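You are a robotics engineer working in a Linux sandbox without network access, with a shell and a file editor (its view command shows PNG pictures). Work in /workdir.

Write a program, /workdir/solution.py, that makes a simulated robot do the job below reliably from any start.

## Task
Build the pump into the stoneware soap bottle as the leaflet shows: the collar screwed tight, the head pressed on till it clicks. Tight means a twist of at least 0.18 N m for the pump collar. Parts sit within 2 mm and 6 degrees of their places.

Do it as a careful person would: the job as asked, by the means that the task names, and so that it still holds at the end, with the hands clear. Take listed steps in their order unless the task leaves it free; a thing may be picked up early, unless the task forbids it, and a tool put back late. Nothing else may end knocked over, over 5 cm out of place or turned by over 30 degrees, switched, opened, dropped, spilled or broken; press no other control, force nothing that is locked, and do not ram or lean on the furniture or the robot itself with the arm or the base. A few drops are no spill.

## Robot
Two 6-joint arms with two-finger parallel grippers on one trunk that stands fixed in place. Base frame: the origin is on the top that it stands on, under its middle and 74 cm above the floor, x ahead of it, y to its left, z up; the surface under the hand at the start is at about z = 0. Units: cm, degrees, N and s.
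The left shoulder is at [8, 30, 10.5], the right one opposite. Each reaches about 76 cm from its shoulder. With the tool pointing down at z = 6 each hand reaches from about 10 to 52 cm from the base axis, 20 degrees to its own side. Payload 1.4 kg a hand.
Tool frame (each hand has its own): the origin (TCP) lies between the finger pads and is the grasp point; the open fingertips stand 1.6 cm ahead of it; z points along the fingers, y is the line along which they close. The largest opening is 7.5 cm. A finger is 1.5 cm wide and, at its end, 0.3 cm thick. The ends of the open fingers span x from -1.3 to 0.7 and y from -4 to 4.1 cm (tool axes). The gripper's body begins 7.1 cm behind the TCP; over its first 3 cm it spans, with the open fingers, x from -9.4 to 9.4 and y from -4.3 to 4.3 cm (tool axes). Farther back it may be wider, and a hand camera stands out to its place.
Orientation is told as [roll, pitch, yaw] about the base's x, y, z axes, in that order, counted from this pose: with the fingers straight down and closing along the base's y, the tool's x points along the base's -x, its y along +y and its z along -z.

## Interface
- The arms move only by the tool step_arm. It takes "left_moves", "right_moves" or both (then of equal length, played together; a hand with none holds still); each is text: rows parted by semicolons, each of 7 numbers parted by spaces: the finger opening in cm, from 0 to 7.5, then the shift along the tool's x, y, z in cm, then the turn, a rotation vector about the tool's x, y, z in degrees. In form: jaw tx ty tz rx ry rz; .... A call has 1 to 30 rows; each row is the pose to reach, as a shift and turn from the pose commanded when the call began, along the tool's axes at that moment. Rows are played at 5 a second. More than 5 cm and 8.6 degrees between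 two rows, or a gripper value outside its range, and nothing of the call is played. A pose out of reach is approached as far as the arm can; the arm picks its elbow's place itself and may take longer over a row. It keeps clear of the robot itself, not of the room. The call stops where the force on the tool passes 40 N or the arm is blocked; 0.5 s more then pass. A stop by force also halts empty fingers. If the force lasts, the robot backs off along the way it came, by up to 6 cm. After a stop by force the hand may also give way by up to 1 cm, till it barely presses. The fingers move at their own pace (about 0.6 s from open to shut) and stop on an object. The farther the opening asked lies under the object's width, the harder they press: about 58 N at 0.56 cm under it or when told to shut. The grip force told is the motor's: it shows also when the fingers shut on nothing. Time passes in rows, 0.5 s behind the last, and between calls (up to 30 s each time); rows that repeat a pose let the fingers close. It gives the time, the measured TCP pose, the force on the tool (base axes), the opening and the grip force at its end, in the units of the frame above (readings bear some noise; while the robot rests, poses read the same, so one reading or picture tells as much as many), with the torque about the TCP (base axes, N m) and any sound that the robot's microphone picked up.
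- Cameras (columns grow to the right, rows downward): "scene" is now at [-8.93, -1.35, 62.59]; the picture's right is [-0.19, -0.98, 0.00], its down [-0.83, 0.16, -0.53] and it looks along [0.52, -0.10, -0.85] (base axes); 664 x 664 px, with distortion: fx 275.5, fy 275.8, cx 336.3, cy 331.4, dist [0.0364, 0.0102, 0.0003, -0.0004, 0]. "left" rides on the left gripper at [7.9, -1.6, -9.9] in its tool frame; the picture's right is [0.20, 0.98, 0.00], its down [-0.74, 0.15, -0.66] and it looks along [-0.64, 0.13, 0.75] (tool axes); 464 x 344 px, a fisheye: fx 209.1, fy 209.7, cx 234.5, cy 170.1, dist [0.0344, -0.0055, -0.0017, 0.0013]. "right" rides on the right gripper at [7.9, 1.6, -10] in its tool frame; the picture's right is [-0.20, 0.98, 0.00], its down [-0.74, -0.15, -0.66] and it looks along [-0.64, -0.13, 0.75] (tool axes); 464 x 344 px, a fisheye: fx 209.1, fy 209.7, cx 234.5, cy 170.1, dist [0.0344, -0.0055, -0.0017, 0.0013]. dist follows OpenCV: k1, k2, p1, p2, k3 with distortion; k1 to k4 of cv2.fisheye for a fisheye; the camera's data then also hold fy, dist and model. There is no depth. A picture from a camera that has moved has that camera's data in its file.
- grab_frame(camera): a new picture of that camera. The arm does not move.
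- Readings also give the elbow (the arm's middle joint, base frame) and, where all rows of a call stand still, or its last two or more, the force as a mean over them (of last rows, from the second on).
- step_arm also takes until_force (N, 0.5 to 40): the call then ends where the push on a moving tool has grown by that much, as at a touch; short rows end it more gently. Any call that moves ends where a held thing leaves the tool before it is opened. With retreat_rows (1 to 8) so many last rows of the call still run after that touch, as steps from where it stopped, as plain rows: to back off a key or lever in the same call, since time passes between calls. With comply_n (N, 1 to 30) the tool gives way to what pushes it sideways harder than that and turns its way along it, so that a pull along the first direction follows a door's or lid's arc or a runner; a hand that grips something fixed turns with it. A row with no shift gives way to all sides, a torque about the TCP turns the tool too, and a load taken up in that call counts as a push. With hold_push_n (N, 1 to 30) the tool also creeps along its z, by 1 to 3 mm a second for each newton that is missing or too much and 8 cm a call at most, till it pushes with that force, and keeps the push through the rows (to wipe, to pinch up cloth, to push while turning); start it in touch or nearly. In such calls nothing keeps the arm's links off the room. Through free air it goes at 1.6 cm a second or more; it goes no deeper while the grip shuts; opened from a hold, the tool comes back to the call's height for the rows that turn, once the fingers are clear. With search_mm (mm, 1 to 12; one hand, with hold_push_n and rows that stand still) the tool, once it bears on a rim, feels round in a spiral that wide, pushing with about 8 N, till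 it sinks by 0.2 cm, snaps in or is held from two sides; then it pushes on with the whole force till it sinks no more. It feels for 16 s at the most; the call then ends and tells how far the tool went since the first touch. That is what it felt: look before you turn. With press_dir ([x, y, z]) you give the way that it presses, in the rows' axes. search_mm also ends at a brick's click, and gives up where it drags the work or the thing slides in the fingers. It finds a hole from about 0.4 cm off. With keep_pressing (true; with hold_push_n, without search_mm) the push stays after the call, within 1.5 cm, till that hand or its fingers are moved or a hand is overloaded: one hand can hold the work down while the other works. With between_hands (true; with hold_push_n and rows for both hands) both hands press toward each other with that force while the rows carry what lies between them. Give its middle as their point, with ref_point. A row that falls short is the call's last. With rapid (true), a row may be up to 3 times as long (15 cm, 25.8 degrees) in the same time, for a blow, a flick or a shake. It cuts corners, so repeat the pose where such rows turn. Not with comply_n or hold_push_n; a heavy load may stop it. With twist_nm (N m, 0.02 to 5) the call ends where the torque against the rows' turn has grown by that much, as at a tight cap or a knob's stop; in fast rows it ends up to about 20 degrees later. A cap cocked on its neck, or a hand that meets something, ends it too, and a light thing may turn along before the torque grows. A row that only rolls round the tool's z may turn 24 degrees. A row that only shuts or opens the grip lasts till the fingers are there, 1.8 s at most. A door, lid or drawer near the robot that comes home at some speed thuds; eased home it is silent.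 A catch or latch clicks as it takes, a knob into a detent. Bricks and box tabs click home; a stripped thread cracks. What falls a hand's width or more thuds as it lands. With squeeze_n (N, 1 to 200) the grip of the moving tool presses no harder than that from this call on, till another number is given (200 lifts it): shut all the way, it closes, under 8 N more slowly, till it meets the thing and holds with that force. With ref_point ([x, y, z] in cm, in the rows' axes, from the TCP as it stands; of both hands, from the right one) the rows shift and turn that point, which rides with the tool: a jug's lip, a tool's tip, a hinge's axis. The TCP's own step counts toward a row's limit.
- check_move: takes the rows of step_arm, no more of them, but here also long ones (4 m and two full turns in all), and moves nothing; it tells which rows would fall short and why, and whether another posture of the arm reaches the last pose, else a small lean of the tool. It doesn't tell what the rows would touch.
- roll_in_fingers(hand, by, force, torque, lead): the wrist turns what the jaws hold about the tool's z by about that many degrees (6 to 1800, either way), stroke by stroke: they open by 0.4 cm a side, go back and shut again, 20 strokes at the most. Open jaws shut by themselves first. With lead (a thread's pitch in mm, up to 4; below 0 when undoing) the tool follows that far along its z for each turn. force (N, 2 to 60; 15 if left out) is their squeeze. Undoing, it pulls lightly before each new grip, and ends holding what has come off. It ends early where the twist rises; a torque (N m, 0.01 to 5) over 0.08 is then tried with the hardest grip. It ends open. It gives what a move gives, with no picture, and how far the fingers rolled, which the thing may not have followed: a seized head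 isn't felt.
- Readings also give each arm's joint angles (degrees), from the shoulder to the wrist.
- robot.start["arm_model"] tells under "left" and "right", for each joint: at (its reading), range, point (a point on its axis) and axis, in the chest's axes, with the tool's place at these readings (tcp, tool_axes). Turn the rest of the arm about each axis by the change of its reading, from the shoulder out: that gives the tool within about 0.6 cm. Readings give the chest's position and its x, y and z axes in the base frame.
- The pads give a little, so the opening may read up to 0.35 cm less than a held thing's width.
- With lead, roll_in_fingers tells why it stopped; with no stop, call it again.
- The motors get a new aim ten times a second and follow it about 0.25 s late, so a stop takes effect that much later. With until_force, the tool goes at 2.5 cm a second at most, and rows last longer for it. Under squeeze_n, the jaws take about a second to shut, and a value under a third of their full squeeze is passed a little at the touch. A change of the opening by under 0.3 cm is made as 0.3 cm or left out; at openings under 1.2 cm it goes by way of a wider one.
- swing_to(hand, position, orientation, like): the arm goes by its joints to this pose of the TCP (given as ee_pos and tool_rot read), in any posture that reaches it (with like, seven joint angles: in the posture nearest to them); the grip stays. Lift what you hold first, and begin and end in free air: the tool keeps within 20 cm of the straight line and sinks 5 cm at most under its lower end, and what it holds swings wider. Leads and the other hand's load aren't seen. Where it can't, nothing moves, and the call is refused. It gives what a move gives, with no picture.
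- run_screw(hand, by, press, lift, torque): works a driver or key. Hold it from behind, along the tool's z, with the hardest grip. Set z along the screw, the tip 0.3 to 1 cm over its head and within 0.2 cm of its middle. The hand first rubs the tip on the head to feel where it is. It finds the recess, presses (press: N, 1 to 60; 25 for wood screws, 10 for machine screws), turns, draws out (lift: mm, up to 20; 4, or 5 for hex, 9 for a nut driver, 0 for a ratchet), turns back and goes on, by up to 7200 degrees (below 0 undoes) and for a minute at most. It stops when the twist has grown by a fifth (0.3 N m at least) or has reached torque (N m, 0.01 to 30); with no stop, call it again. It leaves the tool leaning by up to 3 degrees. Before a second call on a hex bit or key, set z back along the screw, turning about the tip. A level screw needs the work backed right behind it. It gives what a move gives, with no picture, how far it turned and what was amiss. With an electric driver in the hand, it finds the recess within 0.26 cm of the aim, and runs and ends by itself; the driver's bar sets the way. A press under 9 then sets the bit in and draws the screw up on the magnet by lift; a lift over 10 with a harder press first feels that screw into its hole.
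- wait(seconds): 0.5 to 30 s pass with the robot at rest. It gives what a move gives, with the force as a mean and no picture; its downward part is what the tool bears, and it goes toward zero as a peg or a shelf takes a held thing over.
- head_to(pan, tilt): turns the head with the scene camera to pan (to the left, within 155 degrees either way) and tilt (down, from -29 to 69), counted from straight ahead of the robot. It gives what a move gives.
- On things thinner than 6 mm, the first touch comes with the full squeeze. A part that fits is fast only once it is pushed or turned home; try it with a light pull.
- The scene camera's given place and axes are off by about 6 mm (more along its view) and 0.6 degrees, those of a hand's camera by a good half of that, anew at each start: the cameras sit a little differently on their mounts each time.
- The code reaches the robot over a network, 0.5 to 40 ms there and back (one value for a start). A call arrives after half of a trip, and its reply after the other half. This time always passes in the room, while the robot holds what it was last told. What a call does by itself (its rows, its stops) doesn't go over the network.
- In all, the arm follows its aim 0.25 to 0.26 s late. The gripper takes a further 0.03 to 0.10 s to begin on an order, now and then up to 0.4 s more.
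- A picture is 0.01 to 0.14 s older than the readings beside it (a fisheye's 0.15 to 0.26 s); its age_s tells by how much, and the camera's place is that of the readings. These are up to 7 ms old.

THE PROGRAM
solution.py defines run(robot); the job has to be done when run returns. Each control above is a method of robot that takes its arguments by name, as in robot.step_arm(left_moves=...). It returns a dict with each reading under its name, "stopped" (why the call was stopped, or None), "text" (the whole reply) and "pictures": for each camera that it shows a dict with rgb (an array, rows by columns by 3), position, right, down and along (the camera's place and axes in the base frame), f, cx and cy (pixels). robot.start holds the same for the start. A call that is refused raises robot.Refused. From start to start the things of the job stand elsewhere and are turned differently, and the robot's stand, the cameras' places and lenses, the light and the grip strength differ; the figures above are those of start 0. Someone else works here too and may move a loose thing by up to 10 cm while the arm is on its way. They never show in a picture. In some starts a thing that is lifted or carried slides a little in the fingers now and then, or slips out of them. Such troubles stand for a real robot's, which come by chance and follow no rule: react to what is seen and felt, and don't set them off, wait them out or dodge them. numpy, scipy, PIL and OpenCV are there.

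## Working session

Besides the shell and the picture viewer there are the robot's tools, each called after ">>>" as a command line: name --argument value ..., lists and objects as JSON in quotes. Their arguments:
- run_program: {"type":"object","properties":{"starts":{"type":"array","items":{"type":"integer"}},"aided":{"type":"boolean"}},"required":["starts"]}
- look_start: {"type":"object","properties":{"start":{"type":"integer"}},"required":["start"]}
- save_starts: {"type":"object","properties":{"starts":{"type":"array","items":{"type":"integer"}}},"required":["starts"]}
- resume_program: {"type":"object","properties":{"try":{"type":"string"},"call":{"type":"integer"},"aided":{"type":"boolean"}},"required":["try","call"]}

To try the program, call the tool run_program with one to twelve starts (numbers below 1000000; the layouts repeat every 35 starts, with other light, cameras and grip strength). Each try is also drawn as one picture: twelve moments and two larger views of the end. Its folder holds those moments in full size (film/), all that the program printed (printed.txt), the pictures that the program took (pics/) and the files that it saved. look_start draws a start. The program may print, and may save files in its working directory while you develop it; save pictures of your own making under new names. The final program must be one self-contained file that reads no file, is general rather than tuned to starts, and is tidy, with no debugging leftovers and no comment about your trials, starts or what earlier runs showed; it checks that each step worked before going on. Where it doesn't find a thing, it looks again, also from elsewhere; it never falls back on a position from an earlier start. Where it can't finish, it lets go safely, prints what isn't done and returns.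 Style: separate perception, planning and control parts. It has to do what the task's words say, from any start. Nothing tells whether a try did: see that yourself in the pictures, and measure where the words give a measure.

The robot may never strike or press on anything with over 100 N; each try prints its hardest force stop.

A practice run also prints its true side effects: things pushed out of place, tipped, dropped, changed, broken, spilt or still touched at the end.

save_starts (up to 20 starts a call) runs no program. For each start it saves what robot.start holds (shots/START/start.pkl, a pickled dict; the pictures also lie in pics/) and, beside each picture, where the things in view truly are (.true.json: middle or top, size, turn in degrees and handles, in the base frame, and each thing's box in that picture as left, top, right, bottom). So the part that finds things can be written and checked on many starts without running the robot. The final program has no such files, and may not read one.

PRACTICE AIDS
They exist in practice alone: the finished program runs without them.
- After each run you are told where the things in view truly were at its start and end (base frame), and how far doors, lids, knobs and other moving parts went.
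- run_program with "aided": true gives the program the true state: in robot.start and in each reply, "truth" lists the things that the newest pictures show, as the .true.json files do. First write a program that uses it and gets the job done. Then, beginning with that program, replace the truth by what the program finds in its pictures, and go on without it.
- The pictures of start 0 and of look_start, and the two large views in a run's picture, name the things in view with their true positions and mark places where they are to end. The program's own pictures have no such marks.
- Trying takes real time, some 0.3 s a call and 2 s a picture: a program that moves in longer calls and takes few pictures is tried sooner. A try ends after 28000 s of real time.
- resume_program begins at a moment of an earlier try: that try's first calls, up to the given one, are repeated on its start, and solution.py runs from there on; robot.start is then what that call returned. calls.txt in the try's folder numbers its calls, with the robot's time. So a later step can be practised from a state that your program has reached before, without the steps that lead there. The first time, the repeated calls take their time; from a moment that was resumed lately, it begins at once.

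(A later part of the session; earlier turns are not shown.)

```bash
cd /workdir && cat src/31_kinds.py src/60_work.py
```

```text
def soft(value, width):
    """0 well below zero, 1 well above it."""
    return 0.5 + 0.5 * np.tanh(value / width)


def blueness(rgb):
    return np.log((rgb[..., 2] + 8) / (rgb[..., 0] + 8))


def any_borders(inner, outer):
    return 1.0


def board_borders(inner, outer):
    return (soft(blueness(inner) + 0.03, 0.06) * soft(-0.08 - blueness(outer), 0.06)
            * soft(blueness(inner) - blueness(outer) - 0.25, 0.08)
            * soft(np.minimum(inner.max(-1), outer.max(-1)) - 50, 10))


def black_borders(inner, outer):
    return soft(outer.max(-1) / (inner.max(-1) + 10) - 1.35, 0.15) * soft(120 - inner.max(-1), 15)


def white_borders(inner, outer):
    return soft(0.3 - np.abs(blueness(inner) + 0.05), 0.05) * soft(inner.max(-1) - 30, 12)


def blue_borders(inner, outer):
    return soft(blueness(inner) - 0.45, 0.1) * soft(blueness(inner) - blueness(outer) - 0.15, 0.08)


def brass_borders(inner, outer):
    return soft(-0.1 - blueness(inner), 0.1) * soft(blueness(outer) - blueness(inner), 0.15)


def wood_borders(inner, outer):
    return soft(-0.25 - blueness(inner), 0.08) * soft(blueness(outer) - blueness(inner) - 0.2, 0.1)


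class Kind:
    """What is known of a thing: its solids, and how its edges look."""

    def __init__(self, name, solids, borders, contrast=0.5, opaque=True):
        self.name, self.solids, self.borders, self.contrast, self.opaque = name, solids, borders, contrast, opaque
        self.shell = np.vstack([solid.shell() for solid in solids])
        self.middle = (self.shell.min(0) + self.shell.max(0)) / 2
        self.radius = np.linalg.norm(self.shell - self.middle, axis=1).max() + 0.1


def tube(start, end, radius):
    """A closed cylinder between two points."""
    start, end = np.array(start, float), np.array(end, float)
    length = np.linalg.norm(end - start)
    return Lathe([(0, 0), (radius, 0), (radius, length), (0, length)], pose(start, rot_between(UP, end - start)))


BOARD = Kind("board", [Slab()], board_borders, 0.2)
BOTTLE = Kind("bottle", [Lathe([(0, 0), (2.75, 0), (2.9, 0.15), (2.9, 8.0), (2.77, 8.45), (2.3, 8.76), (1.47, 8.82),
                                (1.47, 10.35), (1.42, 10.4), (1.14, 10.4), (1.14, 6), (0, 6)], creases=[9])],
              white_borders)
GASKET = Kind("gasket", [Lathe([(1.1, 0), (1.41, 0), (1.46, 0.05), (1.46, 0.22), (1.41, 0.27), (1.1, 0.27)])],
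              black_borders)
BARREL = Kind("barrel", [Lathe([(0, 0), (0.3, 0), (0.3, 5.12), (1.07, 5.81), (1.07, 9.7), (1.455, 9.7), (1.455, 10),
                                (1.065, 10), (1.065, 10.79), (0.82, 10.79), (0.82, 7.1), (0, 7.1)], creases=[9])],
              white_borders, 0.3)
BALL = Kind("ball", [Lathe([(0.6 * np.sin(a), -0.6 * np.cos(a)) for a in np.linspace(0, np.pi, 13)])], any_borders)
SPRING = Kind("spring", [tube([0, 0, 0], [0, 0, 2.2], 0.72)], any_borders, opaque=False)
PISTON = Kind("piston", [Lathe([(0, 0), (0.7, 0), (0.745, 0.05), (0.745, 0.9), (0.7, 0.96), (0.49, 0.96), (0.49, 3.54),
                                (0.45, 3.58), (0, 3.58)])], blue_borders)
COLLAR = Kind("collar", [Lathe([(1.57, 0), (1.88, 0), (1.88, 2.56), (1.83, 2.61), (1.27, 2.61), (1.27, 2.93),
                                (0.56, 2.93), (0.56, 2.3), (1.57, 2.3)], creases=[6])], brass_borders)
HEAD = Kind("head", [Lathe([(0.52, 0), (0.85, 0), (0.85, 0.96), (1.16, 0.96), (1.28, 1.08), (1.28, 2.02), (1.1, 2.2),
                            (0, 2.2), (0, 0.95), (0.52, 0.95)]),
                     tube([1.1, 0, 1.63], [3.75, 0, 1.63], 0.32), tube([3.65, 0, 1.66], [4.2, 0, 1.25], 0.32)],
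            brass_borders)


def finger_pair(gap):
    return Kind("fingers", [loft(*[(z, x0, x1, side * (y0 + gap / 2), side * (y1 + gap / 2))
                                   for z, x0, x1, y0, y1 in sections])
                            for side in (1, -1) for sections in (FINGER_TIP, FINGER_ROOT)], black_borders, 0.3)


def peg(radius, height):
    return Kind("peg", [tube([0, 0, 0], [0, 0, height], radius)], wood_borders)


BLOCK = Kind("block", [loft((0, -2, 2, -2, 2), (3.6, -2, 2, -2, 2))], wood_borders)
PEG_SEATS = {GASKET: (-5.5, 7.5, 2.12), BALL: (-6.0, -8.0, 2.95)}  # on the board, as are the fixtures' places
FIXTURES = [(BLOCK, (6, 13)), (peg(1.12, 0.9), PEG_SEATS[GASKET][:2]), (peg(0.6, 1.15), PEG_SEATS[BALL][:2]),
            (peg(0.42, 0.82), (-4.5, 14)), (peg(0.42, 0.6), (5.5, -14))]


# ======================================================================================
# CONTROL 2: getting about, taking parts and putting them in
# ======================================================================================


def note(*words):
    pass


class Mover:
    """Takes the hands from place to place."""

    def __init__(self, link, eyes, finder):
        self.link, self.arms, self.eyes, self.finder = link, link.arms, eyes, finder
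        self.room, self.things = eyes.room, eyes.room.things
        self.planner = Planner(self.room, self.arms)
        self.watcher = None

    def other(self, arm):
        return self.arms[OTHER[arm.hand]]

    def posture(self, arm, tool, margin=-2):
        q = self.planner.joints(arm.hand, tool, margin)
        if q is None:
            raise Trouble(f"the {arm.hand} arm does not reach")
        return q

    def _drive(self, arm, goal, need):
        """Follows a route with this much room, if there is one; tells whether the arm arrived."""
        if not self.room.steadied and self.finder.bottle_has_moved():
            raise Trouble("the bottle has been moved")
        if not arm.counted:
            arm.recount()
        route = self.planner.route(arm.hand, goal, need) if self.planner.clearance(arm.hand, goal) > 0.3 else None
        return bool(route) and arm.follow(route, pace=2.8 if arm.held else 3.5, hold=2)

    def travel(self, arm, goal):
        for need in (2.0, 2.0, 1.2, 0.6):
            if self._drive(arm, goal, need):
                return
            note("no way", arm.hand, need, self.planner.clearance(arm.hand, goal), self.planner.clearance(arm.hand, arm.angles))
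            if not self.room.steadied:
                self.park(self.other(arm))
        raise Trouble(f"the {arm.hand} arm finds no way")

    def park(self, arm):
        rest = self.planner.rest(arm.hand)
        if arm is self.watcher:
            self.watcher = None
        return np.abs(arm.angles - rest).max() < 3 or self._drive(arm, rest, 2.0) or self._drive(arm, rest, 0.8)

    def make_room(self, arm, tools, gap):
        """Parks the other arm if it is near any of these poses."""
        figures = [arm.figure(self.posture(arm, tool), gap) for tool in tools]
        if min(spheres_apart(figure.spheres, self.other(arm).standing.spheres) for figure in figures) < 6:
            self.park(self.other(arm))

    def withdraw(self, arm):
        """Takes a hand straight out of a tight place: upwards, or backwards where that is roomier."""
        def roominess(way):
            postures = [self.planner.joints(arm.hand, shifted(arm.tool, way * far), -2) for far in (0.7, 1.5, 3)]
            return sum(-9 if q is None else min(1, self.planner.clearance(arm.hand, q)) for q in postures)

        for _ in range(5):
            if self.planner.clearance(arm.hand, arm.angles) > 1.2:
                return
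            way = UP if arm.held else max((UP, -arm.tool[:3, 2]), key=roominess)
            if not arm.line(shifted(arm.tool, way * 3)):
                return

    def look_at(self, arm, points, distances, elevations, skip=(), earlier=()):
        """A picture that has some points in plain view, from another side than the earlier ones; or None."""
        target, screens = points.mean(0), [self.other(arm).standing, *self.room.obstacles(skip)]

        def cost(spot):
            q, eye = spot
            turn = min([60] + [angle_between(eye - target, picture.eye - target) for picture in earlier])
            return sweep(q - arm.angles) - 200 * self.planner.view(arm.hand, q, points, screens).mean() - 1.5 * turn

        spots = self.planner.lookouts(arm.hand, target, distances, elevations, 2.0, 16)
        if not spots:
            return None
        self.travel(arm, min(spots, key=cost)[0])
        return self.eyes.look(arm.hand)

    def post(self, arm, target, tall, tools, push):
        """Sends the other hand to where its camera sees the target from the side while arm takes these poses.
        It also keeps clear of where that arm is aimed when it pushes down with so many newtons."""
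        other, self.watcher = self.other(arm), None
        postures = [self.posture(arm, tool) for tool in tools]
        figures = [arm.figure(q + arm.effort(q, PUSH * push)) for q in postures[1:] if push]
        figures += [arm.figure(q) for q in postures]
        goal = self.planner.post(other.hand, target, tall, figures, min(8, 3 + self.link.crowdings))
        if goal is None:
            self.park(other)
        else:
            if self.planner.clearance(other.hand, goal) < 2:
                self.park(arm)
            self.travel(other, goal)
            other.relax()
            self.watcher = other

    def pictures(self, arm):
        self.link.call("wait", seconds=0.5)
        return [self.eyes.look(each.hand) for each in (self.watcher, arm) if each]


class Handler(Mover):
    """Takes parts, passes them from hand to hand and sets them down."""

    GRIP_GAUGE = np.diag(1 / np.array([0.1, 0.1, 0.09, 2, 2, 2]))

    def __init__(self, link, eyes, finder):
        super().__init__(link, eyes, finder)
        self.grasps = Grasps(self.planner)

    def shut_on(self, arm, name, pinch, squeeze=None):
        if pinch.width < 0.6:  # something so thin would be met with the full squeeze
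            arm.fingers(pinch.width, 200, 6)
        arm.fingers(pinch.jaw, squeeze or pinch.squeeze, 8)
        if abs(arm.gap - pinch.width) > min(0.45, 0.8 * pinch.width):
            arm.fingers(pinch.width + 1.3, 200)
            raise Missed(f"the fingers did not get hold of the {name}")

    def close_up(self, points, radius, skip=(), earlier=()):
        """A picture of something of about this radius, by the nearer hand; or None."""
        arm, near = self.arms["left" if points[:, 1].mean() > 0 else "right"], 10.5 + 0.7 * radius
        self.park(self.other(arm))
        return (self.look_at(arm, points, (near, near + 4), (35, 75), skip, earlier)
                or self.look_at(arm, points, (near + 4, near + 14), (30, 90), skip, earlier))

    def examine(self, thing):
        """Looks at a loose part from close by till it is clear how it lies; gives the pictures."""
        points, pictures = apply(thing.pose, thing.kind.shell), []
        for _ in range(4):
            picture = self.close_up(points, thing.kind.radius, [thing], pictures)
            if picture is None:
                break
            pictures.append(picture)
            if self.confirm(thing, pictures):
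                break
        return pictures

    def confirm(self, thing, pictures):
        sure = self.finder.confirm(thing, pictures)
        if sure is None:
            raise Lost(f"the {thing.kind.name} is not where it was seen", pictures)
        return sure

    def approach(self, step):
        """Brings an open hand over a part; gives the way to take it, and a last picture of it."""
        thing = self.things[step.name]
        way = self.grasps.way(step, thing)
        if way is None:
            raise Lost(f"no hand can get at the {step.name}")
        note("way", step, way)
        arm = self.arms[way.hand]
        self.make_room(arm, [thing.pose @ way.hold], way.opening)
        arm.fingers(way.opening, 200)
        self.travel(arm, self.posture(arm, shifted(thing.pose @ way.hold, UP * way.rise)))
        for _ in range(3):
            picture = self.eyes.look(arm.hand)
            if not self.finder.refine(thing, picture):
                raise Lost(f"the {step.name} is not where it was seen", [picture])
            hover = shifted(thing.pose @ way.hold, UP * way.rise)
            if np.linalg.norm(arm.miss(hover, PAD)[:2]) < 0.45:
                break
            arm.line(hover)
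        return way, picture

    def grip(self, step):
        """Shuts a hand on a part where it lies; gives that arm and its way."""
        thing = self.things[step.name]
        self.link.sounds.clear()
        pictures = self.examine(thing)
        way, picture = self.approach(step)
        if is_doubtful(thing):
            self.confirm(thing, [*pictures, picture])
            way, _ = self.approach(step)
        arm, tool = self.arms[way.hand], thing.pose @ way.hold
        arm.line(shifted(tool, UP * 0.35))
        if arm.miss(tool, PAD)[2] < -1.4:
            arm.line(shifted(tool, UP * way.rise))
            raise Trouble(f"the fingers are held up on their way to the {step.name}")
        arm.settle(tool, PAD, self.GRIP_GAUGE)
        if way.pinch.shallow and not self.finder.is_perched(thing):
            arm.dip(0.4)
            arm.relax()
        note("before grip", step, arm, tool)
        self.shut_on(arm, step.name, way.pinch)
        note("gripped", step, arm, tool)
        arm.hold(thing, way.pinch)
        return arm, way

    def take(self, step):
        arm, way = self.grip(step)
        thing, lying = arm.held, arm.held.pose
        arm.line(shifted(arm.tool, UP * (way.rise + 1)))
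        self.withdraw(arm)
        if arm.feels_empty:
            self.eyes.sight(arm, [self.eyes.look(arm.hand)], True)
            if thing.support < 0.4:
                arm.release().pose = lying
                arm.fingers(way.opening, 200)
                raise Missed(f"the {step.name} has not come up with the fingers")
        return arm

    def sight(self, arm, unsure=False):
        self.eyes.sight(arm, self.pictures(arm), unsure)
        if unsure and arm.feels_empty and arm.held.support < 0.3:
            raise Slipped(arm)

    def hand_over(self, giver, step):
        """Passes the held part to the other hand, which grips it from its other end."""
        taker, thing, self.watcher = self.other(giver), giver.held, None
        self.sight(giver, True)
        plan = self.grasps.handover(step, giver.hand, giver.pinch, inverse(thing.seat))
        if plan is None:
            self.set_down(giver)
            raise Trouble(f"the {step.name} can't be passed to the other hand")
        note("handover", plan.cost, plan.place[:3, 3])
        self.make_room(giver, [plan.place @ inverse(thing.seat)], giver.gap)
        self.travel(giver, self.posture(giver, plan.place @ inverse(thing.seat)))
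        taker.fingers(plan.pinch.width + 1.2, 200)
        self.travel(taker, self.posture(taker, backed(thing.pose @ plan.hold, 4)))
        if np.linalg.norm(thing.position - plan.place[:3, 3]) > 4:
            raise Trouble("the hands have not come together")
        self.watcher = taker
        for distance in (2.2, 0, 0):
            self.sight(giver, distance > 0)
            if distance and is_doubtful(thing):
                self.park(taker)
< truncated lines 328-406 >
...re(arm, goal, 0)
            arm.settle(goal, point, gauge / 0.9, 6)
        if np.linalg.norm(arm.miss(goal, point)[:3]) > 0.3 + tolerance:
            raise Trouble(f"the {step.name} can't be lined up with the bottle")

    def enter(self, arm, step):
        """Dips the part into a tight opening. Where it rests on the rim instead, it is lifted and aimed anew.
        The spring tips in the fingers then, which can't be seen well, so it is soon put down to be taken afresh."""
        rim, (depth, lift, attempts) = step.rim[0], (0.8, 1.3, 4) if step.kind is SPRING else (0.55, HOVER, 6)
        arm.line(self.goal(arm, step, rim + HOVER + 0.1))
        for attempt in range(attempts):
            aim = rot_z(137.5 * attempt)[:, 0] * 0.06 * np.sqrt(max(0, attempt - 1))
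            self.line_up(arm, step, step.rim, HOVER, aim)
            arm.dip(self.height(arm.held) - rim + depth)
            if step.kind is HEAD:
                arm.press(PUSH * 8)
            self.sight_over_bottle(arm)
            note("dipped", step, arm, self.height(arm.held) - rim)
            if self.height(arm.held) < rim - depth + 0.3 and self.off_centre(arm.held, step) < 0.5:
                return
            if step.kind is HEAD:
                arm.relax()
            arm.dip(self.height(arm.held) - rim - lift)
        if step.kind is SPRING:
            self.withdraw(arm)
            self.set_down(arm)
        raise Trouble(f"the {step.name} does not go in")

    def centre_gasket(self, arm, step):
        """Draws a gasket that lies off the middle of the neck there with the barrel's tube, which stays
        clear of the neck itself."""
        gasket, gate = self.things["gasket"], (6.2, 4.4, 0.07)
        for _ in range(2):
            off = (gasket.position - self.mouth(step)) * [1, 1, 0]
            if np.linalg.norm(off) < 0.22:
                return
            for share in (0, 0.4):
                arm.line(shifted(self.goal(arm, step, gate[0]), -share * unit(off)))
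            self.line_up(arm, step, gate, aim=-0.65 * unit(off))
            arm.line(self.goal(arm, step, gate[0]))
            gasket.pose = shifted(gasket.pose, 0.15 * unit(off) - off)
            gasket.home = gasket.seat
            self.eyes.measure_built(gasket, self.pictures(arm), 0.05, 1, 0.2)

    def bring(self, arm, step):
        """Carries the held part to the bottle and into its opening, while the other hand watches."""
        _, spin = self.grasps.fitting(arm.hand, step, inverse(arm.held.seat))
        high = step.gates[0][0]
        self.post(arm, self.mouth(step), 2 * step.kind.radius,
                  [self.goal(arm, step, z, spin) for z in (high + 2, step.release, (high + step.release) / 2)],
                  25 * (step.kind is HEAD))
        if self.watcher and not self.eyes.measure_bottle(self.eyes.look(self.watcher.hand)):
            raise BottleLost("the bottle is not where it was")
        self.travel(arm, self.posture(arm, self.goal(arm, step, high + 1.5, spin)))
        self.sight_over_bottle(arm, True)
        last = self.things[self.room.built[-1]]
        if last.kind in (GASKET, PISTON) and last.points > 60 and last.support < 0.2:
            raise Undone(f"the {last.kind.name} is no longer in its place")
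        if step.kind is not BALL and angle_between(arm.held.axis, UP) > 15:
            raise Trouble(f"the {step.name} has tipped in the fingers")
        for height in (high, step.release + 0.7):
            self.posture(arm, self.goal(arm, step, height), 1)
        for gate in step.gates:
            if step.kind is BARREL and gate is step.gates[1]:
                self.centre_gasket(arm, step)
            if not arm.line(self.goal(arm, step, gate[0] + 0.1)):
                raise Trouble(f"the {step.name} can't be brought over the bottle")
            self.line_up(arm, step, gate)
        if step.rim:
            self.enter(arm, step)

    def on_stem(self, thing):
        """Whether this is the head and has begun to go on. If it were lifted then, the bottle would come along."""
        step = STEPS[-1]
        return (thing.kind is HEAD and self.off_centre(thing, step) < 0.35
                and self.height(thing) < step.rim[0] - 0.2 and angle_between(thing.axis, UP) < 12)

    def press_home(self, arm, step):
        """Presses harder and harder till the part clicks."""
        arm.fingers(0, 45)
        for _ in range(12):
            if {"snap", "click"} & set(self.link.sounds) or self.height(arm.held) < step.seat - 0.4:
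                break
            if not arm.press(PUSH * 3.5):
                break
            note("pressed", arm.force, self.height(arm.held))
        arm.relax()
        arm.relax()

    def let_go(self, arm):
        arm.release()
        arm.fingers(arm.pinch.width + 1, 200, 4)
        arm.line(shifted(arm.tool, UP * 3.5))

    def put_in(self, step, arm):
        """Puts a part in and lets go of it; arm holds it already, or is None. Gives the arm that did it."""
        if self.on_stem(self.things[step.name]):
            arm, _ = self.grip(step)
        else:
            arm = self.ready(arm or self.take(step), step)
            self.bring(arm, step)
        if step.kind is HEAD:
            self.press_home(arm, step)
        elif self.height(arm.held) > step.release + 0.25:
            arm.dip(self.height(arm.held) - step.release)
        self.let_go(arm)
        return arm

    def views_of_mouth(self, arm, step):
        """Sets of pictures of a part's seat: as the hands stand, then from other places close by."""
        yield self.pictures(arm)
        self.watcher, earlier = None, []
        for _ in range(2):
            for viewer in (self.other(arm), arm):
                earlier.append(self.look_at(viewer, self.mouth(step) + 1.5 * CIRCLE, (11, 16), (15, 50),
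                                            self.things.values(), list(filter(None, earlier))))
            yield list(filter(None, earlier[-2:]))

    def find_at_mouth(self, part, step, pictures, across):
        """Measures a part in its seat, or else stuck askew at the mouth; tells whether it was found."""
        for sink in (0.2, 0.8):
            if self.eyes.measure_built(part, pictures, sink, 0.25 if step.kind is BARREL else 3, across):
                return True
            part.seat = part.home
        entering = shifted(part.pose, UP * (step.rim[0] - step.seat - 0.3 if step.rim else 0.3))
        at = None if step.kind is BARREL else self.finder.askew(part, entering, self.mouth(step), pictures)
        if at is not None:
            part.pose = at
            part.home = part.seat
        return at is not None

    def look_at_seat(self, arm, step):
        part, across = self.things[step.name], 0.15 if step.kind is GASKET else 0.05
        if not any(self.find_at_mouth(part, step, pictures, across) for pictures in self.views_of_mouth(arm, step)):
            raise Lost(f"the {step.name} is not to be seen in its place")
        off, rise = np.linalg.norm(part.seat[:2, 3]), part.seat[2, 3] - step.seat
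        note("seat", step, off, rise, angle_between(part.seat[:3, 2], UP))
        if off > 0.2 + 2.8 * across or rise > 0.2 or angle_between(part.seat[:3, 2], UP) > 6:
            raise Trouble(f"the {step.name} does not sit in its place")

    def look_inside(self, arm, step):
        if "thud" in self.link.sounds:
            self.link.sounds.clear()
            raise Lost(f"the {step.name} was heard to fall")
        for viewer in (arm, self.other(arm), arm):
            picture = self.look_at(viewer, self.mouth(step)[None], (8.5, 14), (85, 90), [self.things["barrel"]])
            if picture:
                self.eyes.measure(self.eyes.assembly(), [picture])
                lodged = self.finder.lodged_spring(picture) if step.kind is SPRING else None
                if lodged is not None:
                    self.things[step.name].pose = lodged
                    raise Trouble("the spring has lodged in the barrel's mouth")
                if self.finder.is_inside(step.kind, picture):
                    return
            self.park(viewer)
        raise Lost(f"the {step.name} is not to be seen in the barrel")


class Screwer(Fitter):
    """Screws the collar down."""

    LEFT_OVER = 70  # degrees of thread that are left for the hand that tightens
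    BEARING = 14  # N on the collar that keep the bottle from turning along
    TWIST = 0.42  # N m, well over what counts as tight, since the readings are rough

    def swivel(self, arm, start, angle, **options):
        """Turns the tool on about the bottle's axis till it is at this angle from start, anticlockwise
        from above. With the collar in its fingers it follows the thread."""
        foot, turn = self.things["bottle"].position, difference(arm.tool, start)[5]
        lead = UP * THREAD_PITCH / 360 * (arm.jaw == 0)
        return arm.follow([self.posture(arm, shifted(turned(start, rot_z(each), foot), lead * each))
                           for each in np.linspace(turn, angle, int(abs(angle - turn) / 6.5) + 2)[1:]], 3, **options)

    def collar_grip(self, step, plan, turn=0.0):
        return pose(self.things[step.name].position) @ step.pinch.hold(plan.spin - turn, plan.lean)

    def thread_left(self, arm, step):
        """By how many degrees the collar has still to turn, going by its height."""
        collar, pictures = self.things[step.name], self.pictures(arm)
        if not self.eyes.measure_built(collar, pictures, 0.15, 1):
            self.eyes.measure_bottle(pictures[0])
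            raise Trouble("the collar is not to be seen on the bottle")
        note("stroke", step, arm, self.height(collar))
        return (self.height(collar) - COLLAR_TIGHT) / THREAD_PITCH * 360

    def grip_collar(self, arm, step, plan):
        tool = self.collar_grip(step, plan)
        if np.abs(difference(tool, arm.tool)).max() > 0.6:
            arm.line(tool)
        arm.settle(tool, PAD, np.diag(1 / np.array([0.1, 0.1, 0.2, 1.5, 1.5, 5])), 5)
        self.shut_on(arm, step.name, step.pinch, 40)
        return arm.tool

    def swing_back(self, arm, step, plan):
        turn = wrap(heading(self.collar_grip(step, plan)[:3, 1]) - heading(arm.tool[:3, 1]))
        self.swivel(arm, arm.tool, turn)

    def run_down(self, step):
        """Turns the collar nearly home in long strokes, bearing down on it to keep the bottle still."""
        plan = self.grasps.spinning(step)
        if plan is None:
            return
        arm, opening = self.arms[plan.hand], step.pinch.width + 1.2
        self.post(arm, self.things[step.name].position + UP, 2,
                  [shifted(self.collar_grip(step, plan, share * plan.angle), UP * rise)
                   for share, rise in ((0, 4), (0, 0), (0.25, 0), (0.75, 0), (1, 0), (1, 4), (0.5, 0))], self.BEARING)
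        arm.fingers(opening, 200)
        self.travel(arm, self.posture(arm, shifted(self.collar_grip(step, plan), UP * 3.5)))
        lefts = [self.thread_left(arm, step)]
        while lefts[-1] > self.LEFT_OVER + 25 and (len(lefts) < 6 or lefts[-6] - lefts[-1] > 1.5 * plan.angle):
            start, angle = self.grip_collar(arm, step, plan), min(plan.angle, lefts[-1] - self.LEFT_OVER)
            arm.press(PUSH * self.BEARING)
            self.swivel(arm, start, -angle, wrench=PUSH * self.BEARING)
            arm.relax()
            arm.fingers(opening)
            self.swing_back(arm, step, plan)
            lefts.append(self.thread_left(arm, step))
        arm.line(shifted(arm.tool, UP * 3.5))

    def twist(self, arm):
        """The torque on a hand about the bottle's axis."""
        lever = (arm.position - self.things["bottle"].position) / 100
        return arm.moment[2] + np.cross(lever, arm.force)[2]

    def steady(self, holder, tool):
        """Takes hold of the bottle's body."""
        bottle = self.things["bottle"]
        offset = tool[:3, 3] - bottle.position
        holder.fingers(7.5, 200)
        self.travel(holder, self.posture(holder, backed(tool, 5)))
        for distance in (2.5, 0):
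            self.eyes.measure(self.eyes.assembly(), self.pictures(holder))
            tool = pose(bottle.position + offset, tool[:3, :3])
            holder.line(backed(tool, distance))
        holder.settle(tool, PAD, self.GRIP_GAUGE / 1.5)
        self.shut_on(holder, "bottle", BODY_PINCH)
        self.room.steadied = holder

    def unsteady(self):
        holder, self.room.steadied = self.room.steadied, None
        holder.relax()
        holder.fingers(7.5, 200, 4)
        holder.line(backed(holder.tool, 5))

    def twist_stroke(self, arm, holder, start, longest):
        """Turns the collar step by step, both arms braced for the torque; tells whether it got tight."""
        braced = turn = firm = twist = 0
        for _ in range(2 * longest):
            if turn >= longest:
                break
            turn = -difference(arm.tool, start)[5] + (3 if twist < 0.12 else 1)
            if not self.swivel(arm, start, -turn, wrench=np.eye(6)[5] * -braced, hold=2):
                break
            twist = self.twist(arm)
            note("tighten", turn, twist, self.twist(holder), arm, holder, start)
            firm += min(twist, -self.twist(holder)) > 0.7 * self.TWIST
            if twist >= self.TWIST or firm > 7:
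                return True
            if twist > max(0.12, braced):
                holder.press(np.eye(6)[5] * (twist - braced), 1)
                braced = twist
        return False

    def tighten(self, step):
        """Turns the collar tight with one hand while the other holds the bottle."""
        plan, hold = self.grasps.tightening(step) or (None, None)
        if plan is None:
            raise Trouble("the hands can't get at the bottle and the collar together")
        arm, opening = self.arms[plan.hand], step.pinch.width + 1.2
        holder, self.watcher = self.other(arm), None
        note("tightening", plan, hold)
        self.park(holder)
        arm.fingers(opening, 200)
        self.travel(arm, self.posture(arm, backed(self.collar_grip(step, plan), 4)))
        self.watcher = arm
        self.steady(holder, hold)
        self.watcher = holder
        left, tight = self.thread_left(arm, step), False
        for _ in range(int((max(left, 0) + 200) / plan.angle) + 1):
            tight = self.twist_stroke(arm, holder, self.grip_collar(arm, step, plan), plan.angle)
            for _ in range(2):
                arm.relax()
                holder.relax()
            arm.fingers(opening)
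            if tight:
                break
            self.swing_back(arm, step, plan)
            self.thread_left(arm, step)
        arm.line(backed(arm.tool, 4))
        self.unsteady()
        if not tight:
            raise Trouble("the collar does not get tight")
        return arm

    def screw(self, step):
        self.run_down(step)
        arm = self.tighten(step)
        if self.thread_left(arm, step) > 200:
            raise Trouble("the collar has stuck before it is home")
```

```bash
cd /workdir && cat src/70_job.py src/42_survey.py && cat tmp/b1.py
```

```text
# ======================================================================================
# THE JOB: the leaflet's steps in their order, each checked and tried again if it failed
# ======================================================================================


class Job:
    ATTEMPTS = 15
    HEAD_TURNS = [(0, 58), (15, 50), (-15, 50), (0, 66)]

    def __init__(self, robot):
        self.link = Link(robot)
        self.arms, self.eyes = self.link.arms, Eyes(self.link)
        self.room = self.finder = self.worker = None
        self.overview = None  # a picture of the table before any part was taken
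        self.to_do = [step.name for step in STEPS]
        self.released = {}  # the parts that have been let go over the bottle, each with its arm

    def _scene_pictures(self):
        """The first picture of the scene camera, then new ones with the head turned."""
        yield self.link.robot.start["pictures"]["scene"]
        for pan, tilt in self.HEAD_TURNS:
            self.link.call("head_to", pan=pan, tilt=tilt)
            yield self.link.call("grab_frame", camera="scene")["pictures"]["scene"]

    def get_bearings(self):
        """Finds the board, the leaflet and the bottle."""
        for data in self._scene_pictures():
            picture = Picture(data)
            picture.screens = [arm.standing for arm in self.arms.values()]
            board = self.eyes.find_board(picture)
            if board:
                self.room = self.eyes.room = Room(board)
                self.finder, picture = Finder(self.eyes), self.eyes.develop("scene", data)
                self.finder.find_leaflet(picture)
                if self.finder.find_bottle(picture):
                    self.worker = Screwer(self.link, self.eyes, self.finder)
                    return
        raise Trouble("the board with the bottle is not to be seen")

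    def _insist(self, move, *arguments):
        """Tries a move again if the bottle was moved meanwhile; tells whether it was made."""
        for _ in range(2):
            try:
                move(*arguments)
                return True
            except Slipped:
                raise
            except Trouble as trouble:
                print(trouble)
        return False

    def park(self):
        for arm in self.arms.values():
            self._insist(self.worker.park, arm)

    def survey(self, arm):
        """Pictures of a hand's side of the table from several directions."""
        pictures = [self.eyes.look(arm.hand) for q in survey_postures(self.worker.planner, arm.hand, 3)
                    if self._insist(self.worker.travel, arm, q)]
        self._insist(self.worker.park, arm)
        return pictures

    def take_stock(self, pictures):
        """Finds the parts in these pictures. The gasket and the ball are first taken to be on their pegs."""
        things = self.room.things
        for name in self.to_do:
            things.pop(name, None)
        for kind in PEG_SEATS:
            self.room.expect_on_peg(kind)
        for kind in LOOKS:
            if kind.name not in things:
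                self.finder.find(kind, pictures)

    def prepare(self):
        """Learns how the arms differ from their readings, and where the parts are."""
        for hand, arm in self.arms.items():
            self.eyes.learn_fingers(self.eyes.develop(hand, self.link.robot.start["pictures"][hand]))
            arm.recount()
        self.park()
        for hand, arm in self.arms.items():
            self.eyes.learn_fingers(self.eyes.look(hand))
            arm.fingers(1.4)
            self.eyes.learn_fingers(self.eyes.look(hand))
        self.take_stock([self.eyes.look("scene")])
        pictures = [picture for arm in self.arms.values() for picture in self.survey(arm)]
        self.overview = self.eyes.look("scene")
        self.take_stock([self.overview, *pictures])

    def search(self, step, pictures):
        """Looks for a part wherever something has turned up, then all over the table with the scene camera
        and with each hand's, and last in the bottle or on its peg."""
        self.park()
        kind, scene = step.kind, self.eyes.look("scene")
        pictures = [scene, *pictures]
        for place in self.finder.newcomers(kind, scene, self.overview):
            pictures += filter(None, [self.worker.close_up(place + kind.radius * CIRCLE / 2, 2 * kind.radius)])
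            if self.finder.find(kind, pictures, 0.35 if kind in (BALL, SPRING) else 0.5, place):
                return
        for arm, least in zip((None, *self.arms.values()), (0.52, 0.48, 0.33)):
            pictures += self.survey(arm) if arm else []
            if self.finder.find(kind, pictures, least):
                return
        self.finder.letdowns.clear()
        if step.name in self.released:
            self.room.things[step.name], arm = self.released[step.name]
            self.check(step, arm)
        elif step.kind in PEG_SEATS:
            self.room.expect_on_peg(step.kind)
        else:
            raise Lost(f"the {step.name} is not to be found")

    def holding(self):
        return next((arm for arm in self.arms.values() if arm.held), None)

    def check(self, step, arm):
        """Makes sure that a part which was let go over the bottle sits in its place."""
        part, bottle = self.room.things[step.name], self.room.things["bottle"]
        self.released[step.name] = part, arm
        part.ride(bottle)
        seat = pose(UP * step.seat, rot_between(part.seat[:3, 2], UP) @ part.seat[:3, :3])
        part.home, part.seat, part.play = seat, seat, spread([0.05, 0.05, 0.04], [0.3, 0.3, 0])
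        self.room.built.append(step.name)
        try:
            if step.kind in (BALL, SPRING):
                self.worker.look_inside(arm, step)
            else:
                self.worker.look_at_seat(arm, step)
        except Trouble:
            self.room.built.remove(step.name)
            raise

    def free_hands(self):
        for arm in sorted(self.arms.values(), key=lambda arm: arm is self.room.steadied):
            arm.relax()
            if arm.held and self.worker.on_stem(arm.held):
                arm.release()
            if arm.held is None and arm.jaw < 0.5:
                arm.fingers(arm.gap + 1.2, 200, 4)
            self.worker.withdraw(arm)
        self.room.steadied = None

    def recover(self, step, trouble):
        """Gets the hands clear after a trouble, and forgets what has turned out wrong."""
        self.free_hands()
        part, letdowns = self.room.things.get(step.name), self.finder.letdowns
        if isinstance(trouble, BottleLost):
            self.park()
            self.finder.bottle_has_moved()
        elif part is None or self.holding() or step.name in self.room.built:
            return
        elif isinstance(trouble, Slipped):
            if self.worker.off_centre(part, step) < 1.2:
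                self.check(step, trouble.arm)
            else:
                del self.room.things[step.name]
        elif isinstance(trouble, (Lost, Missed)):
            letdowns.append(apply(part.pose, part.kind.middle))
            if isinstance(trouble, Lost) or len(letdowns) > 1:
                del self.room.things[step.name]

    def go_back(self):
        """Puts down what is held, so that the step before can be taken anew."""
        self.to_do.insert(0, self.room.built.pop())
        del self.room.things[self.to_do[0]]
        self.worker.set_down(self.holding())

    def build(self, step):
        trouble, disproofs = None, []
        self.finder.letdowns, self.link.crowdings = [], 0
        for _ in range(self.ATTEMPTS):
            try:
                if trouble:
                    self.recover(step, trouble)
                if step.name not in self.room.things:
                    self.search(step, disproofs)
                if step.name not in self.room.built:
                    self.check(step, self.worker.put_in(step, self.holding()))
                if step.kind is COLLAR:
                    self.worker.screw(step)
                self.to_do.remove(step.name)
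                return
            except Undone as error:
                print(error)
                return self.go_back()
            except (Trouble, np.linalg.LinAlgError) as error:
                print(error)
                trouble = error
                disproofs = disproofs[-2:] + error.pictures if isinstance(error, Lost) else []
        raise Trouble(f"the {step.name} could not be fitted")

    def clear_away(self):
        """Puts down what is still held and takes the hands away."""
        try:
            self.free_hands()
            if self.holding():
                self._insist(self.worker.set_down, self.holding())
        except Slipped as trouble:
            print(trouble)
        self.park()

    def run(self):
        try:
            self.get_bearings()
            self.prepare()
            for _ in range(2 * len(STEPS)):
                if self.to_do:
                    self.build(STEPS[-len(self.to_do)])
        except Exception as trouble:  # whatever has gone wrong, the hands are still to be cleared
            print(trouble)
        if self.worker:
            self.clear_away()
        print("Not done: " + ", ".join(self.to_do) if self.to_do else "The pump is built.")


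def run(robot):
    Job(robot).run()


def survey_postures(planner, hand, count):
    """Postures from which a hand's camera shows its side of the table from several directions."""
    room, arm = planner.room, planner.arms[hand]
    grid = np.stack(np.meshgrid(np.arange(-22, 18, 3.0), SIDE[hand] * np.arange(-8, 29, 3.0), [1.5]), -1)
    spots = apply(room.board.pose, grid.reshape(-1, 3))
    options = []
    for _ in range(10):
        for spot in planner.random.permutation(spots)[:14]:
            for q, eye in planner.lookouts(hand, spot, (19, 28), (45, 85), need=3.5, count=1, tries=25):
                figure = arm.figure(q, 1.0)
                if figure.tool[2, 3] < 9:
                    continue
                rays = (spots - eye) @ (figure.tool @ arm.calibration.mount)[:3, :3]
                seen = (np.abs(unit(rays)[:, 1]) < 0.66) & (unit(rays)[:, 2] > 0.55) & ~figure.hides(eye, spots)
                for thing in room.obstacles():
                    seen &= ~thing.hides(eye, spots + UP)
                options.append((q, seen * np.minimum(1, (eye[2] * 24 / (rays ** 2).sum(1))), unit(eye - spots)))
        if len(options) > 70:
            break
    chosen, covered = [], np.zeros(len(spots))

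    def gain(option):
        novelty = np.min([np.ones(len(spots))] + [np.maximum(np.linalg.norm(option[2] - old[2], axis=1) / 0.5,
                                                             old[1] == 0) for old in chosen], axis=0)
        return option[1] * novelty

    while options and len(chosen) < count:
        best = options.pop(int(np.argmax([gain(option) @ np.exp(-covered) for option in options])))
        covered += gain(best)
        chosen.append(best)
    order = [arm.angles]
    while chosen:
        order.append(chosen.pop(int(np.argmin([np.abs(option[0] - order[-1]).max() for option in chosen])))[0])
    return order[1:]
import sys,json,types,glob,os
for f in sorted(glob.glob('/workdir/src/*.py')): exec(compile(open(f).read(),f,'exec'))
np.set_printoptions(precision=2,suppress=True,linewidth=200)
def data_of(f):
    d=json.load(open(f+'.json')); d['rgb']=cv2.imread(f+'.png')[...,::-1].copy(); return d
TRUE={}
for s in range(35):
    TRUE[s]={t['name']:t for t in json.load(open('/workdir/shots/%d/pics/000_scene.true.json'%s))['things']}
SRC={int(d.split('/')[-1]):d for d in glob.glob('/workdir/shots/*')}
for d in sorted(glob.glob('/workdir/runs/*_start*')):
    if os.path.exists(d+'/pics/000_scene.png') and os.path.exists(d+'/pics/000_left.png'):
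        n=int(d.split('start')[-1].split('_')[0])
        if n not in SRC and 'resum' not in d: SRC[n]=d
def board_of(s):
    B=TRUE[s%35]['blue work board']; return pose([*B['centre'][:2],0],rot_z(B['yaw']+90))
```

```bash
cd /workdir && sed -n 228,320p src/60_work.py
```

```text
        if np.linalg.norm(thing.position - plan.place[:3, 3]) > 4:
            raise Trouble("the hands have not come together")
        self.watcher = taker
        for distance in (2.2, 0, 0):
            self.sight(giver, distance > 0)
            if distance and is_doubtful(thing):
                self.park(taker)
                self.set_down(giver)
                raise Trouble(f"it is not clear how the {step.name} is held")
            tool = backed(thing.pose @ plan.hold, distance)
            if np.linalg.norm(difference(tool, taker.tool)[:3]) > 0.6:
                taker.line(tool)
            taker.settle(tool, PAD, self.GRIP_GAUGE / (1 + distance / 2))
        note("before grip", step, taker, tool)
        self.shut_on(taker, step.name, plan.pinch)
        note("gripped", step, taker, tool)
        taker.hold(giver.release(), plan.pinch)
        giver.fingers(giver.pinch.width + 0.9, rows=4)
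        giver.line(backed(giver.tool, 4))
        self.watcher = giver
        self.sight(taker, True)
        return taker

    def set_down(self, arm):
        """Puts the held part on a free spot of the board."""
        tool = self.grasps.setting_down(arm.hand, arm.held)
        if tool is None:
            raise Trouble(f"there is no place to put the {arm.held.kind.name}")
        self.make_room(arm, [tool], arm.gap)
        self.travel(arm, self.posture(arm, shifted(tool, UP * 3)))
        arm.line(shifted(tool, UP * 0.3))
        arm.dip(0.45)
        arm.release()
        arm.relax()
        arm.fingers(arm.pinch.width + 1, rows=4)
        arm.line(shifted(arm.tool, UP * 4))

    def ready(self, arm, step):
        """The hand that holds the part well for putting it in, after handovers if need be."""
        for _ in range(3):
            if arm.pinch in step.pinches and self.grasps.fitting(arm.hand, step, inverse(arm.held.seat))[0] < np.inf:
                return arm
            arm = self.hand_over(arm, step)
        self.set_down(arm)
        raise Trouble(f"the {step.name} is held too awkwardly")


class Fitter(Handler):
    """Puts held parts into the bottle."""

    def mouth(self, step):
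        guide = self.things[step.guide]
        return apply(guide.pose, UP * guide.kind.shell[:, 2].max())

    def height(self, thing):
        return apply(inverse(self.things["bottle"].pose), thing.position)[2]

    def off_centre(self, thing, step):
        return np.linalg.norm((thing.position - self.mouth(step))[:2])

    def goal(self, arm, step, height, spin=None):
        """The tool's pose that has the held part in line with its guide, at this height."""
        bottle, mouth = self.things["bottle"], self.mouth(step)
        turn = rot_between(arm.held.axis, bottle.axis) @ arm.held.pose[:3, :3] if spin is None else rot_z(spin)
        place = mouth + bottle.axis * (height - (mouth - bottle.position) @ bottle.axis)
        return pose(place, turn) @ inverse(arm.held.seat)

    def sight_over_bottle(self, arm, unsure=False):
        self.sight(arm, unsure)
        bottle = self.things["bottle"]
        if bottle.points > 60 and bottle.support < 0.2:
            raise BottleLost("the bottle is not where it was")

    def line_up(self, arm, step, gate, hover=0.0, aim=(0, 0, 0), unsure=False):
        """Brings the held part into a gate. With hover, a dip by that much will centre it."""
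        height, centre, tolerance = gate
        for attempt in range(7):
            self.sight_over_bottle(arm, unsure and not attempt)
            point = apply(arm.held.seat, UP * centre)
            arc = arm.rates(apply(arm.tool, point))[:, 1]
            goal = shifted(self.goal(arm, step, height), arc[:3] * hover / arc[2] + aim)
            gauge = arm.gauge(tolerance, 0.25 if hover else max(0.13, 1.5 * tolerance), 1.5 if hover else 2.0)
            note("gate", step, arm, goal, -arm.miss(goal, point)[:3])
            if excess(gauge @ arm.miss(goal, point)).max() < 1 + attempt / 10:
                return
            self.posture(arm, goal, 0)
            arm.settle(goal, point, gauge / 0.9, 6)
        if np.linalg.norm(arm.miss(goal, point)[:3]) > 0.3 + tolerance:
            raise Trouble(f"the {step.name} can't be lined up with the bottle")

    def enter(self, arm, step):
        """Dips the part into a tight opening. Where it rests on the rim instead, it is lifted and aimed anew.
        The spring tips in the fingers then, which can't be seen well, so it is soon put down to be taken afresh."""
```

```bash
cd /workdir && grep -n "blueness\|\.rgb\|tone(" src/*.py | grep -v "^src/31_kinds" ; sed -n 1,140p src/36_finder.py
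```

```text
src/30_vision.py:43:        self.rgb = np.ascontiguousarray(data["rgb"], np.float32)
src/30_vision.py:74:        inside = ((pixels > border) & (pixels < np.array(self.rgb.shape[1::-1]) - 1 - border)).all(-1)
src/30_vision.py:87:        image = self.rgb if image is None else image
src/34_eyes.py:33:        offset = tone(picture.sample(pixels[cells])) - tone(earlier.sample(pixels[cells] + shift))
src/34_eyes.py:97:        blue = (blueness(colours) > 0.04) & (colours.max(-1) > 50)
src/36_finder.py:7:# A colour is a mean and a deviation of (blueness, greenness, log brightness), counted from the board's.
src/36_finder.py:27:def tone(rgb):
src/36_finder.py:73:        return tone(self.picture.sample(self.picture.project(points)))[..., 2]
src/36_finder.py:127:        self.tones = tone(picture.sample(picture.project(self.points)))
src/36_finder.py:173:        return (tone(self.picture.sample(self.picture.project(points))) - self.usual[0]) * self.gain
src/36_finder.py:310:        now, before = (tone(each.sample(picture.project(points))).astype(np.float32) for each in (picture, earlier))
src/36_finder.py:352:        tones = tone(picture.sample(picture.project(facing_grid(picture, ball.position, [1, 0.1, 0], 6))))


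# ======================================================================================
# PERCEPTION 4: finding loose things by their colour and silhouette
# ======================================================================================

# A colour is a mean and a deviation of (blueness, greenness, log brightness), counted from the board's.
WHITE = (-0.21, 0.03, 0.08), (0.06, 0.02, 0.35)
GREY = (-0.16, 0.01, -0.3), (0.09, 0.025, 0.5)
BLUE = (0.85, 0.1, -0.8), (0.3, 0.06, 0.4)
BRASS = (-1.0, 0.24, -0.5), (0.35, 0.08, 0.55)
BLACK = (-0.2, 0, -1.6), (0.3, 0.05, 0.45)
BOARD_COLOURS = [((0, 0, 0), (0.035, 0.012, 0.15)), ((0.02, 0, -0.4), (0.06, 0.025, 0.35))]
TABLE_COLOURS = [((0, 0, 0), (0.055, 0.015, 0.13)), ((-0.14, 0.03, -0.4), (0.12, 0.03, 0.3))]
TABLE_TONE = np.array([-0.54, 0.08, 0])
BRINK_COLOUR = (-0.2, 0.03, -0.2), (0.2, 0.03, 0.4)

# tilts: how the thing may lie; discs: its dark holes and even faces, as (height, radius, facing up or down, is a hole)
Looks = namedtuple("Looks", "colour cell tilts discs", defaults=[()])
LOOKS = {BOTTLE: Looks(WHITE, 0.45, [0]), BARREL: Looks(WHITE, 0.2, [87, 180]),
         COLLAR: Looks(BRASS, 0.18, [0, 25, 90, 180], [(2.93, 0.56, 1, True), (0, 1.5, -1, True)]),
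         HEAD: Looks(BRASS, 0.16, [0, 35, 75, 180], [(0, 0.5, -1, True), (2.2, 1.05, 1, False)]),
         PISTON: Looks(BLUE, 0.13, [0, 94, 180]), GASKET: Looks(BLACK, 0.1, [0, 25]),
         BALL: Looks(GREY, 0.1, [0]), SPRING: Looks(GREY, 0.13, [0, 90])}


def tone(rgb):
    red, green, blue = np.moveaxis(np.log(rgb + 8), -1, 0)
    return np.stack([blue - red, green - (red + blue) / 2, (red + green + blue) / 3], -1)


def likelihood(tones, colour):
    mean, deviation = np.array(colour)
    return (1 + (((tones - mean) / deviation) ** 2).sum(-1) / 8) ** -5.5 / deviation.prod()


def skin(kind, spacing):
    """Points just under a thing's surface, about so far apart."""
    axes = [np.arange(low, high, spacing / 2.5) for low, high in zip(kind.shell.min(0) - 0.1, kind.shell.max(0) + 0.1)]
    points = np.stack(np.meshgrid(*axes), -1).reshape(-1, 3)
    depth = -Thing(kind, np.eye(4)).distance(points)
    points = points[(depth > 0.2 * spacing) & (depth < 0.62 * spacing)]
    return points[np.unique((points / spacing).round(), axis=0, return_index=True)[1]].astype(np.float32)


class Window:
    """A small square of a picture, facing its camera, with each cell's evidence for a kind of thing."""

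    def __init__(self, backdrop, kind, middle):
        picture = backdrop.picture
        self.picture, self.eye, self.cell, self.discs = picture, picture.eye, LOOKS[kind].cell, LOOKS[kind].discs
        self.distance = np.linalg.norm(middle - picture.eye)
        self.axes = rot_between(UP, middle - picture.eye)
        self.half = int((1.3 * kind.radius + 1.7) / self.cell)
        steps = np.arange(-self.half, self.half + 1) * self.cell
        points = middle + steps[:, None, None] * self.axes[:, 0] + steps[:, None] * self.axes[:, 1]
        self.evidence = backdrop.evidence(points.reshape(-1, 3), kind)
        self.sharpness = min(1.0, picture.focal[0] / self.distance / 10)
        self.weight = self.sharpness * self.cell ** 2

    def _cells(self, points):
        local = (points - self.eye.astype(np.float32)) @ self.axes.astype(np.float32)
        cells = local[..., :2] * (self.distance / self.cell / local[..., 2:]) + (self.half + 0.5)
        return np.clip(cells, 0, 2 * self.half).astype(int) @ [2 * self.half + 1, 1]

    def silhouettes(self, points):
        """For each set of points, the cells that they cover."""
        covered = np.zeros((len(points), len(self.evidence)), np.float32)
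        covered[np.arange(len(points))[:, None], self._cells(points)] = 1
        return covered

    def _brightness(self, points):
        return tone(self.picture.sample(self.picture.project(points)))[..., 2]

    def scores(self, points, origins, turns):
        """For each way to lie, how well it has its colour in its silhouette and its discs in their places."""
        scores = self.silhouettes(points) @ self.evidence * self.weight
        spokes = CIRCLE[::2] @ turns.transpose(0, 2, 1)
        for height, radius, side, hole in self.discs:
            middles = (origins + height * turns[:, :, 2])[:, None]
            core, inner, rim = (self._brightness(middles + r * spokes)
                                for r in (0.3 * radius, 0.7 * radius, radius + 0.2))
            evidence = self.evidence[self._cells(middles + (radius + 0.2) * hole * spokes)]
            if hole:
                shown = soft(rim - inner - 0.3, 0.25) * (evidence > 0)
            else:
                even = soft(0.06 - np.abs(inner + np.roll(inner, 6, 1) - core - np.roll(core, 6, 1)), 0.03)
                shown = even * soft(np.abs(rim - inner) - 0.08, 0.08) * soft(0.12 - np.abs(inner - core), 0.05)
            facing = side * (unit(self.eye - middles[:, 0]) * turns[:, :, 2]).sum(1)
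            worth = 3 * self.sharpness ** 2 * np.clip(4 * facing - 0.8, 0, 1)
            scores += worth * ((shown - 0.35) * (evidence != 0)).mean(1)
        return scores

    def overlap(self, points):
        """How much of one silhouette has the colour, and how much differs, in it and round it."""
        inside = self.silhouettes(points[None])[0]
        size = 2 * int(0.7 / self.cell) + 1
        round_it = cv2.dilate(inside.reshape(2 * self.half + 1, -1), np.ones((size, size))).ravel() - inside
        found, missing = np.maximum(self.evidence, 0), np.maximum(-self.evidence, 0)
        return self.weight * np.array([inside @ found, inside @ missing + round_it @ found, inside.sum()])


def standing_out(tones):
    """How much each cell of a map differs from the median of those round it."""
    levels = np.clip(128 + 80 * (tones - np.median(tones, (0, 1))), 0, 255).astype(np.uint8)
    return np.linalg.norm(levels.astype(np.float32) - cv2.medianBlur(levels, 21), axis=-1) / 80


def local_median(values, mask, width):
    """The median of the masked values round each cell of a map; where there are none, the median of all."""
    levels = np.linspace(*np.percentile(values[mask], [0.5, 99.5]), 17)
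    step = levels[1] - levels[0] + 1e-6
    above = np.clip((values[..., None] - levels) / step + 0.5, 0, 1).astype(np.float32) - 0.5
    votes = cv2.GaussianBlur(above * mask[..., None], (0, 0), width) + 0.03 * above[mask].mean(0)
    crossing = np.clip(votes[..., :-1] / (votes[..., :-1] - votes[..., 1:] + 1e-9), 0, 1)
    return levels[0] + step * crossing.sum(-1)


class Backdrop:
    """The bare board and table as one picture shows them, under its uneven light."""

    LOW, HIGH, SPACING = np.array([-28.0, -38.0]), np.array([24.0, 38.0]), 0.8

    def __init__(self, room, picture, fallback):
        self.room, self.picture = room, picture
        self.points = self.grid(room, self.SPACING, 0)
        self.tones = tone(picture.sample(picture.project(self.points)))
        self.usual = [np.median(self.tones[mask], 0) if mask.sum() > 100 or fallback is None else fallback.usual[i]
                      for i, mask in enumerate(self._bare())]
        gain = np.clip(TABLE_TONE[0] / (self.usual[1] - self.usual[0])[0], 0.7, 1.6)
        self.gain, self.lights = np.array([gain, gain, 1]), {}

    @classmethod
    def grid(cls, room, spacing, height):
        """Points so high over the board and the table round it."""
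        axes = [np.arange(low, high, spacing) for low, high in zip(cls.LOW, cls.HIGH)]
        points = apply(room.board.pose, np.stack(np.meshgrid(*axes, [0], indexing="ij"), -1)[:, :, 0])
        points[..., 2] = room.floor(points) + height
        return points
```

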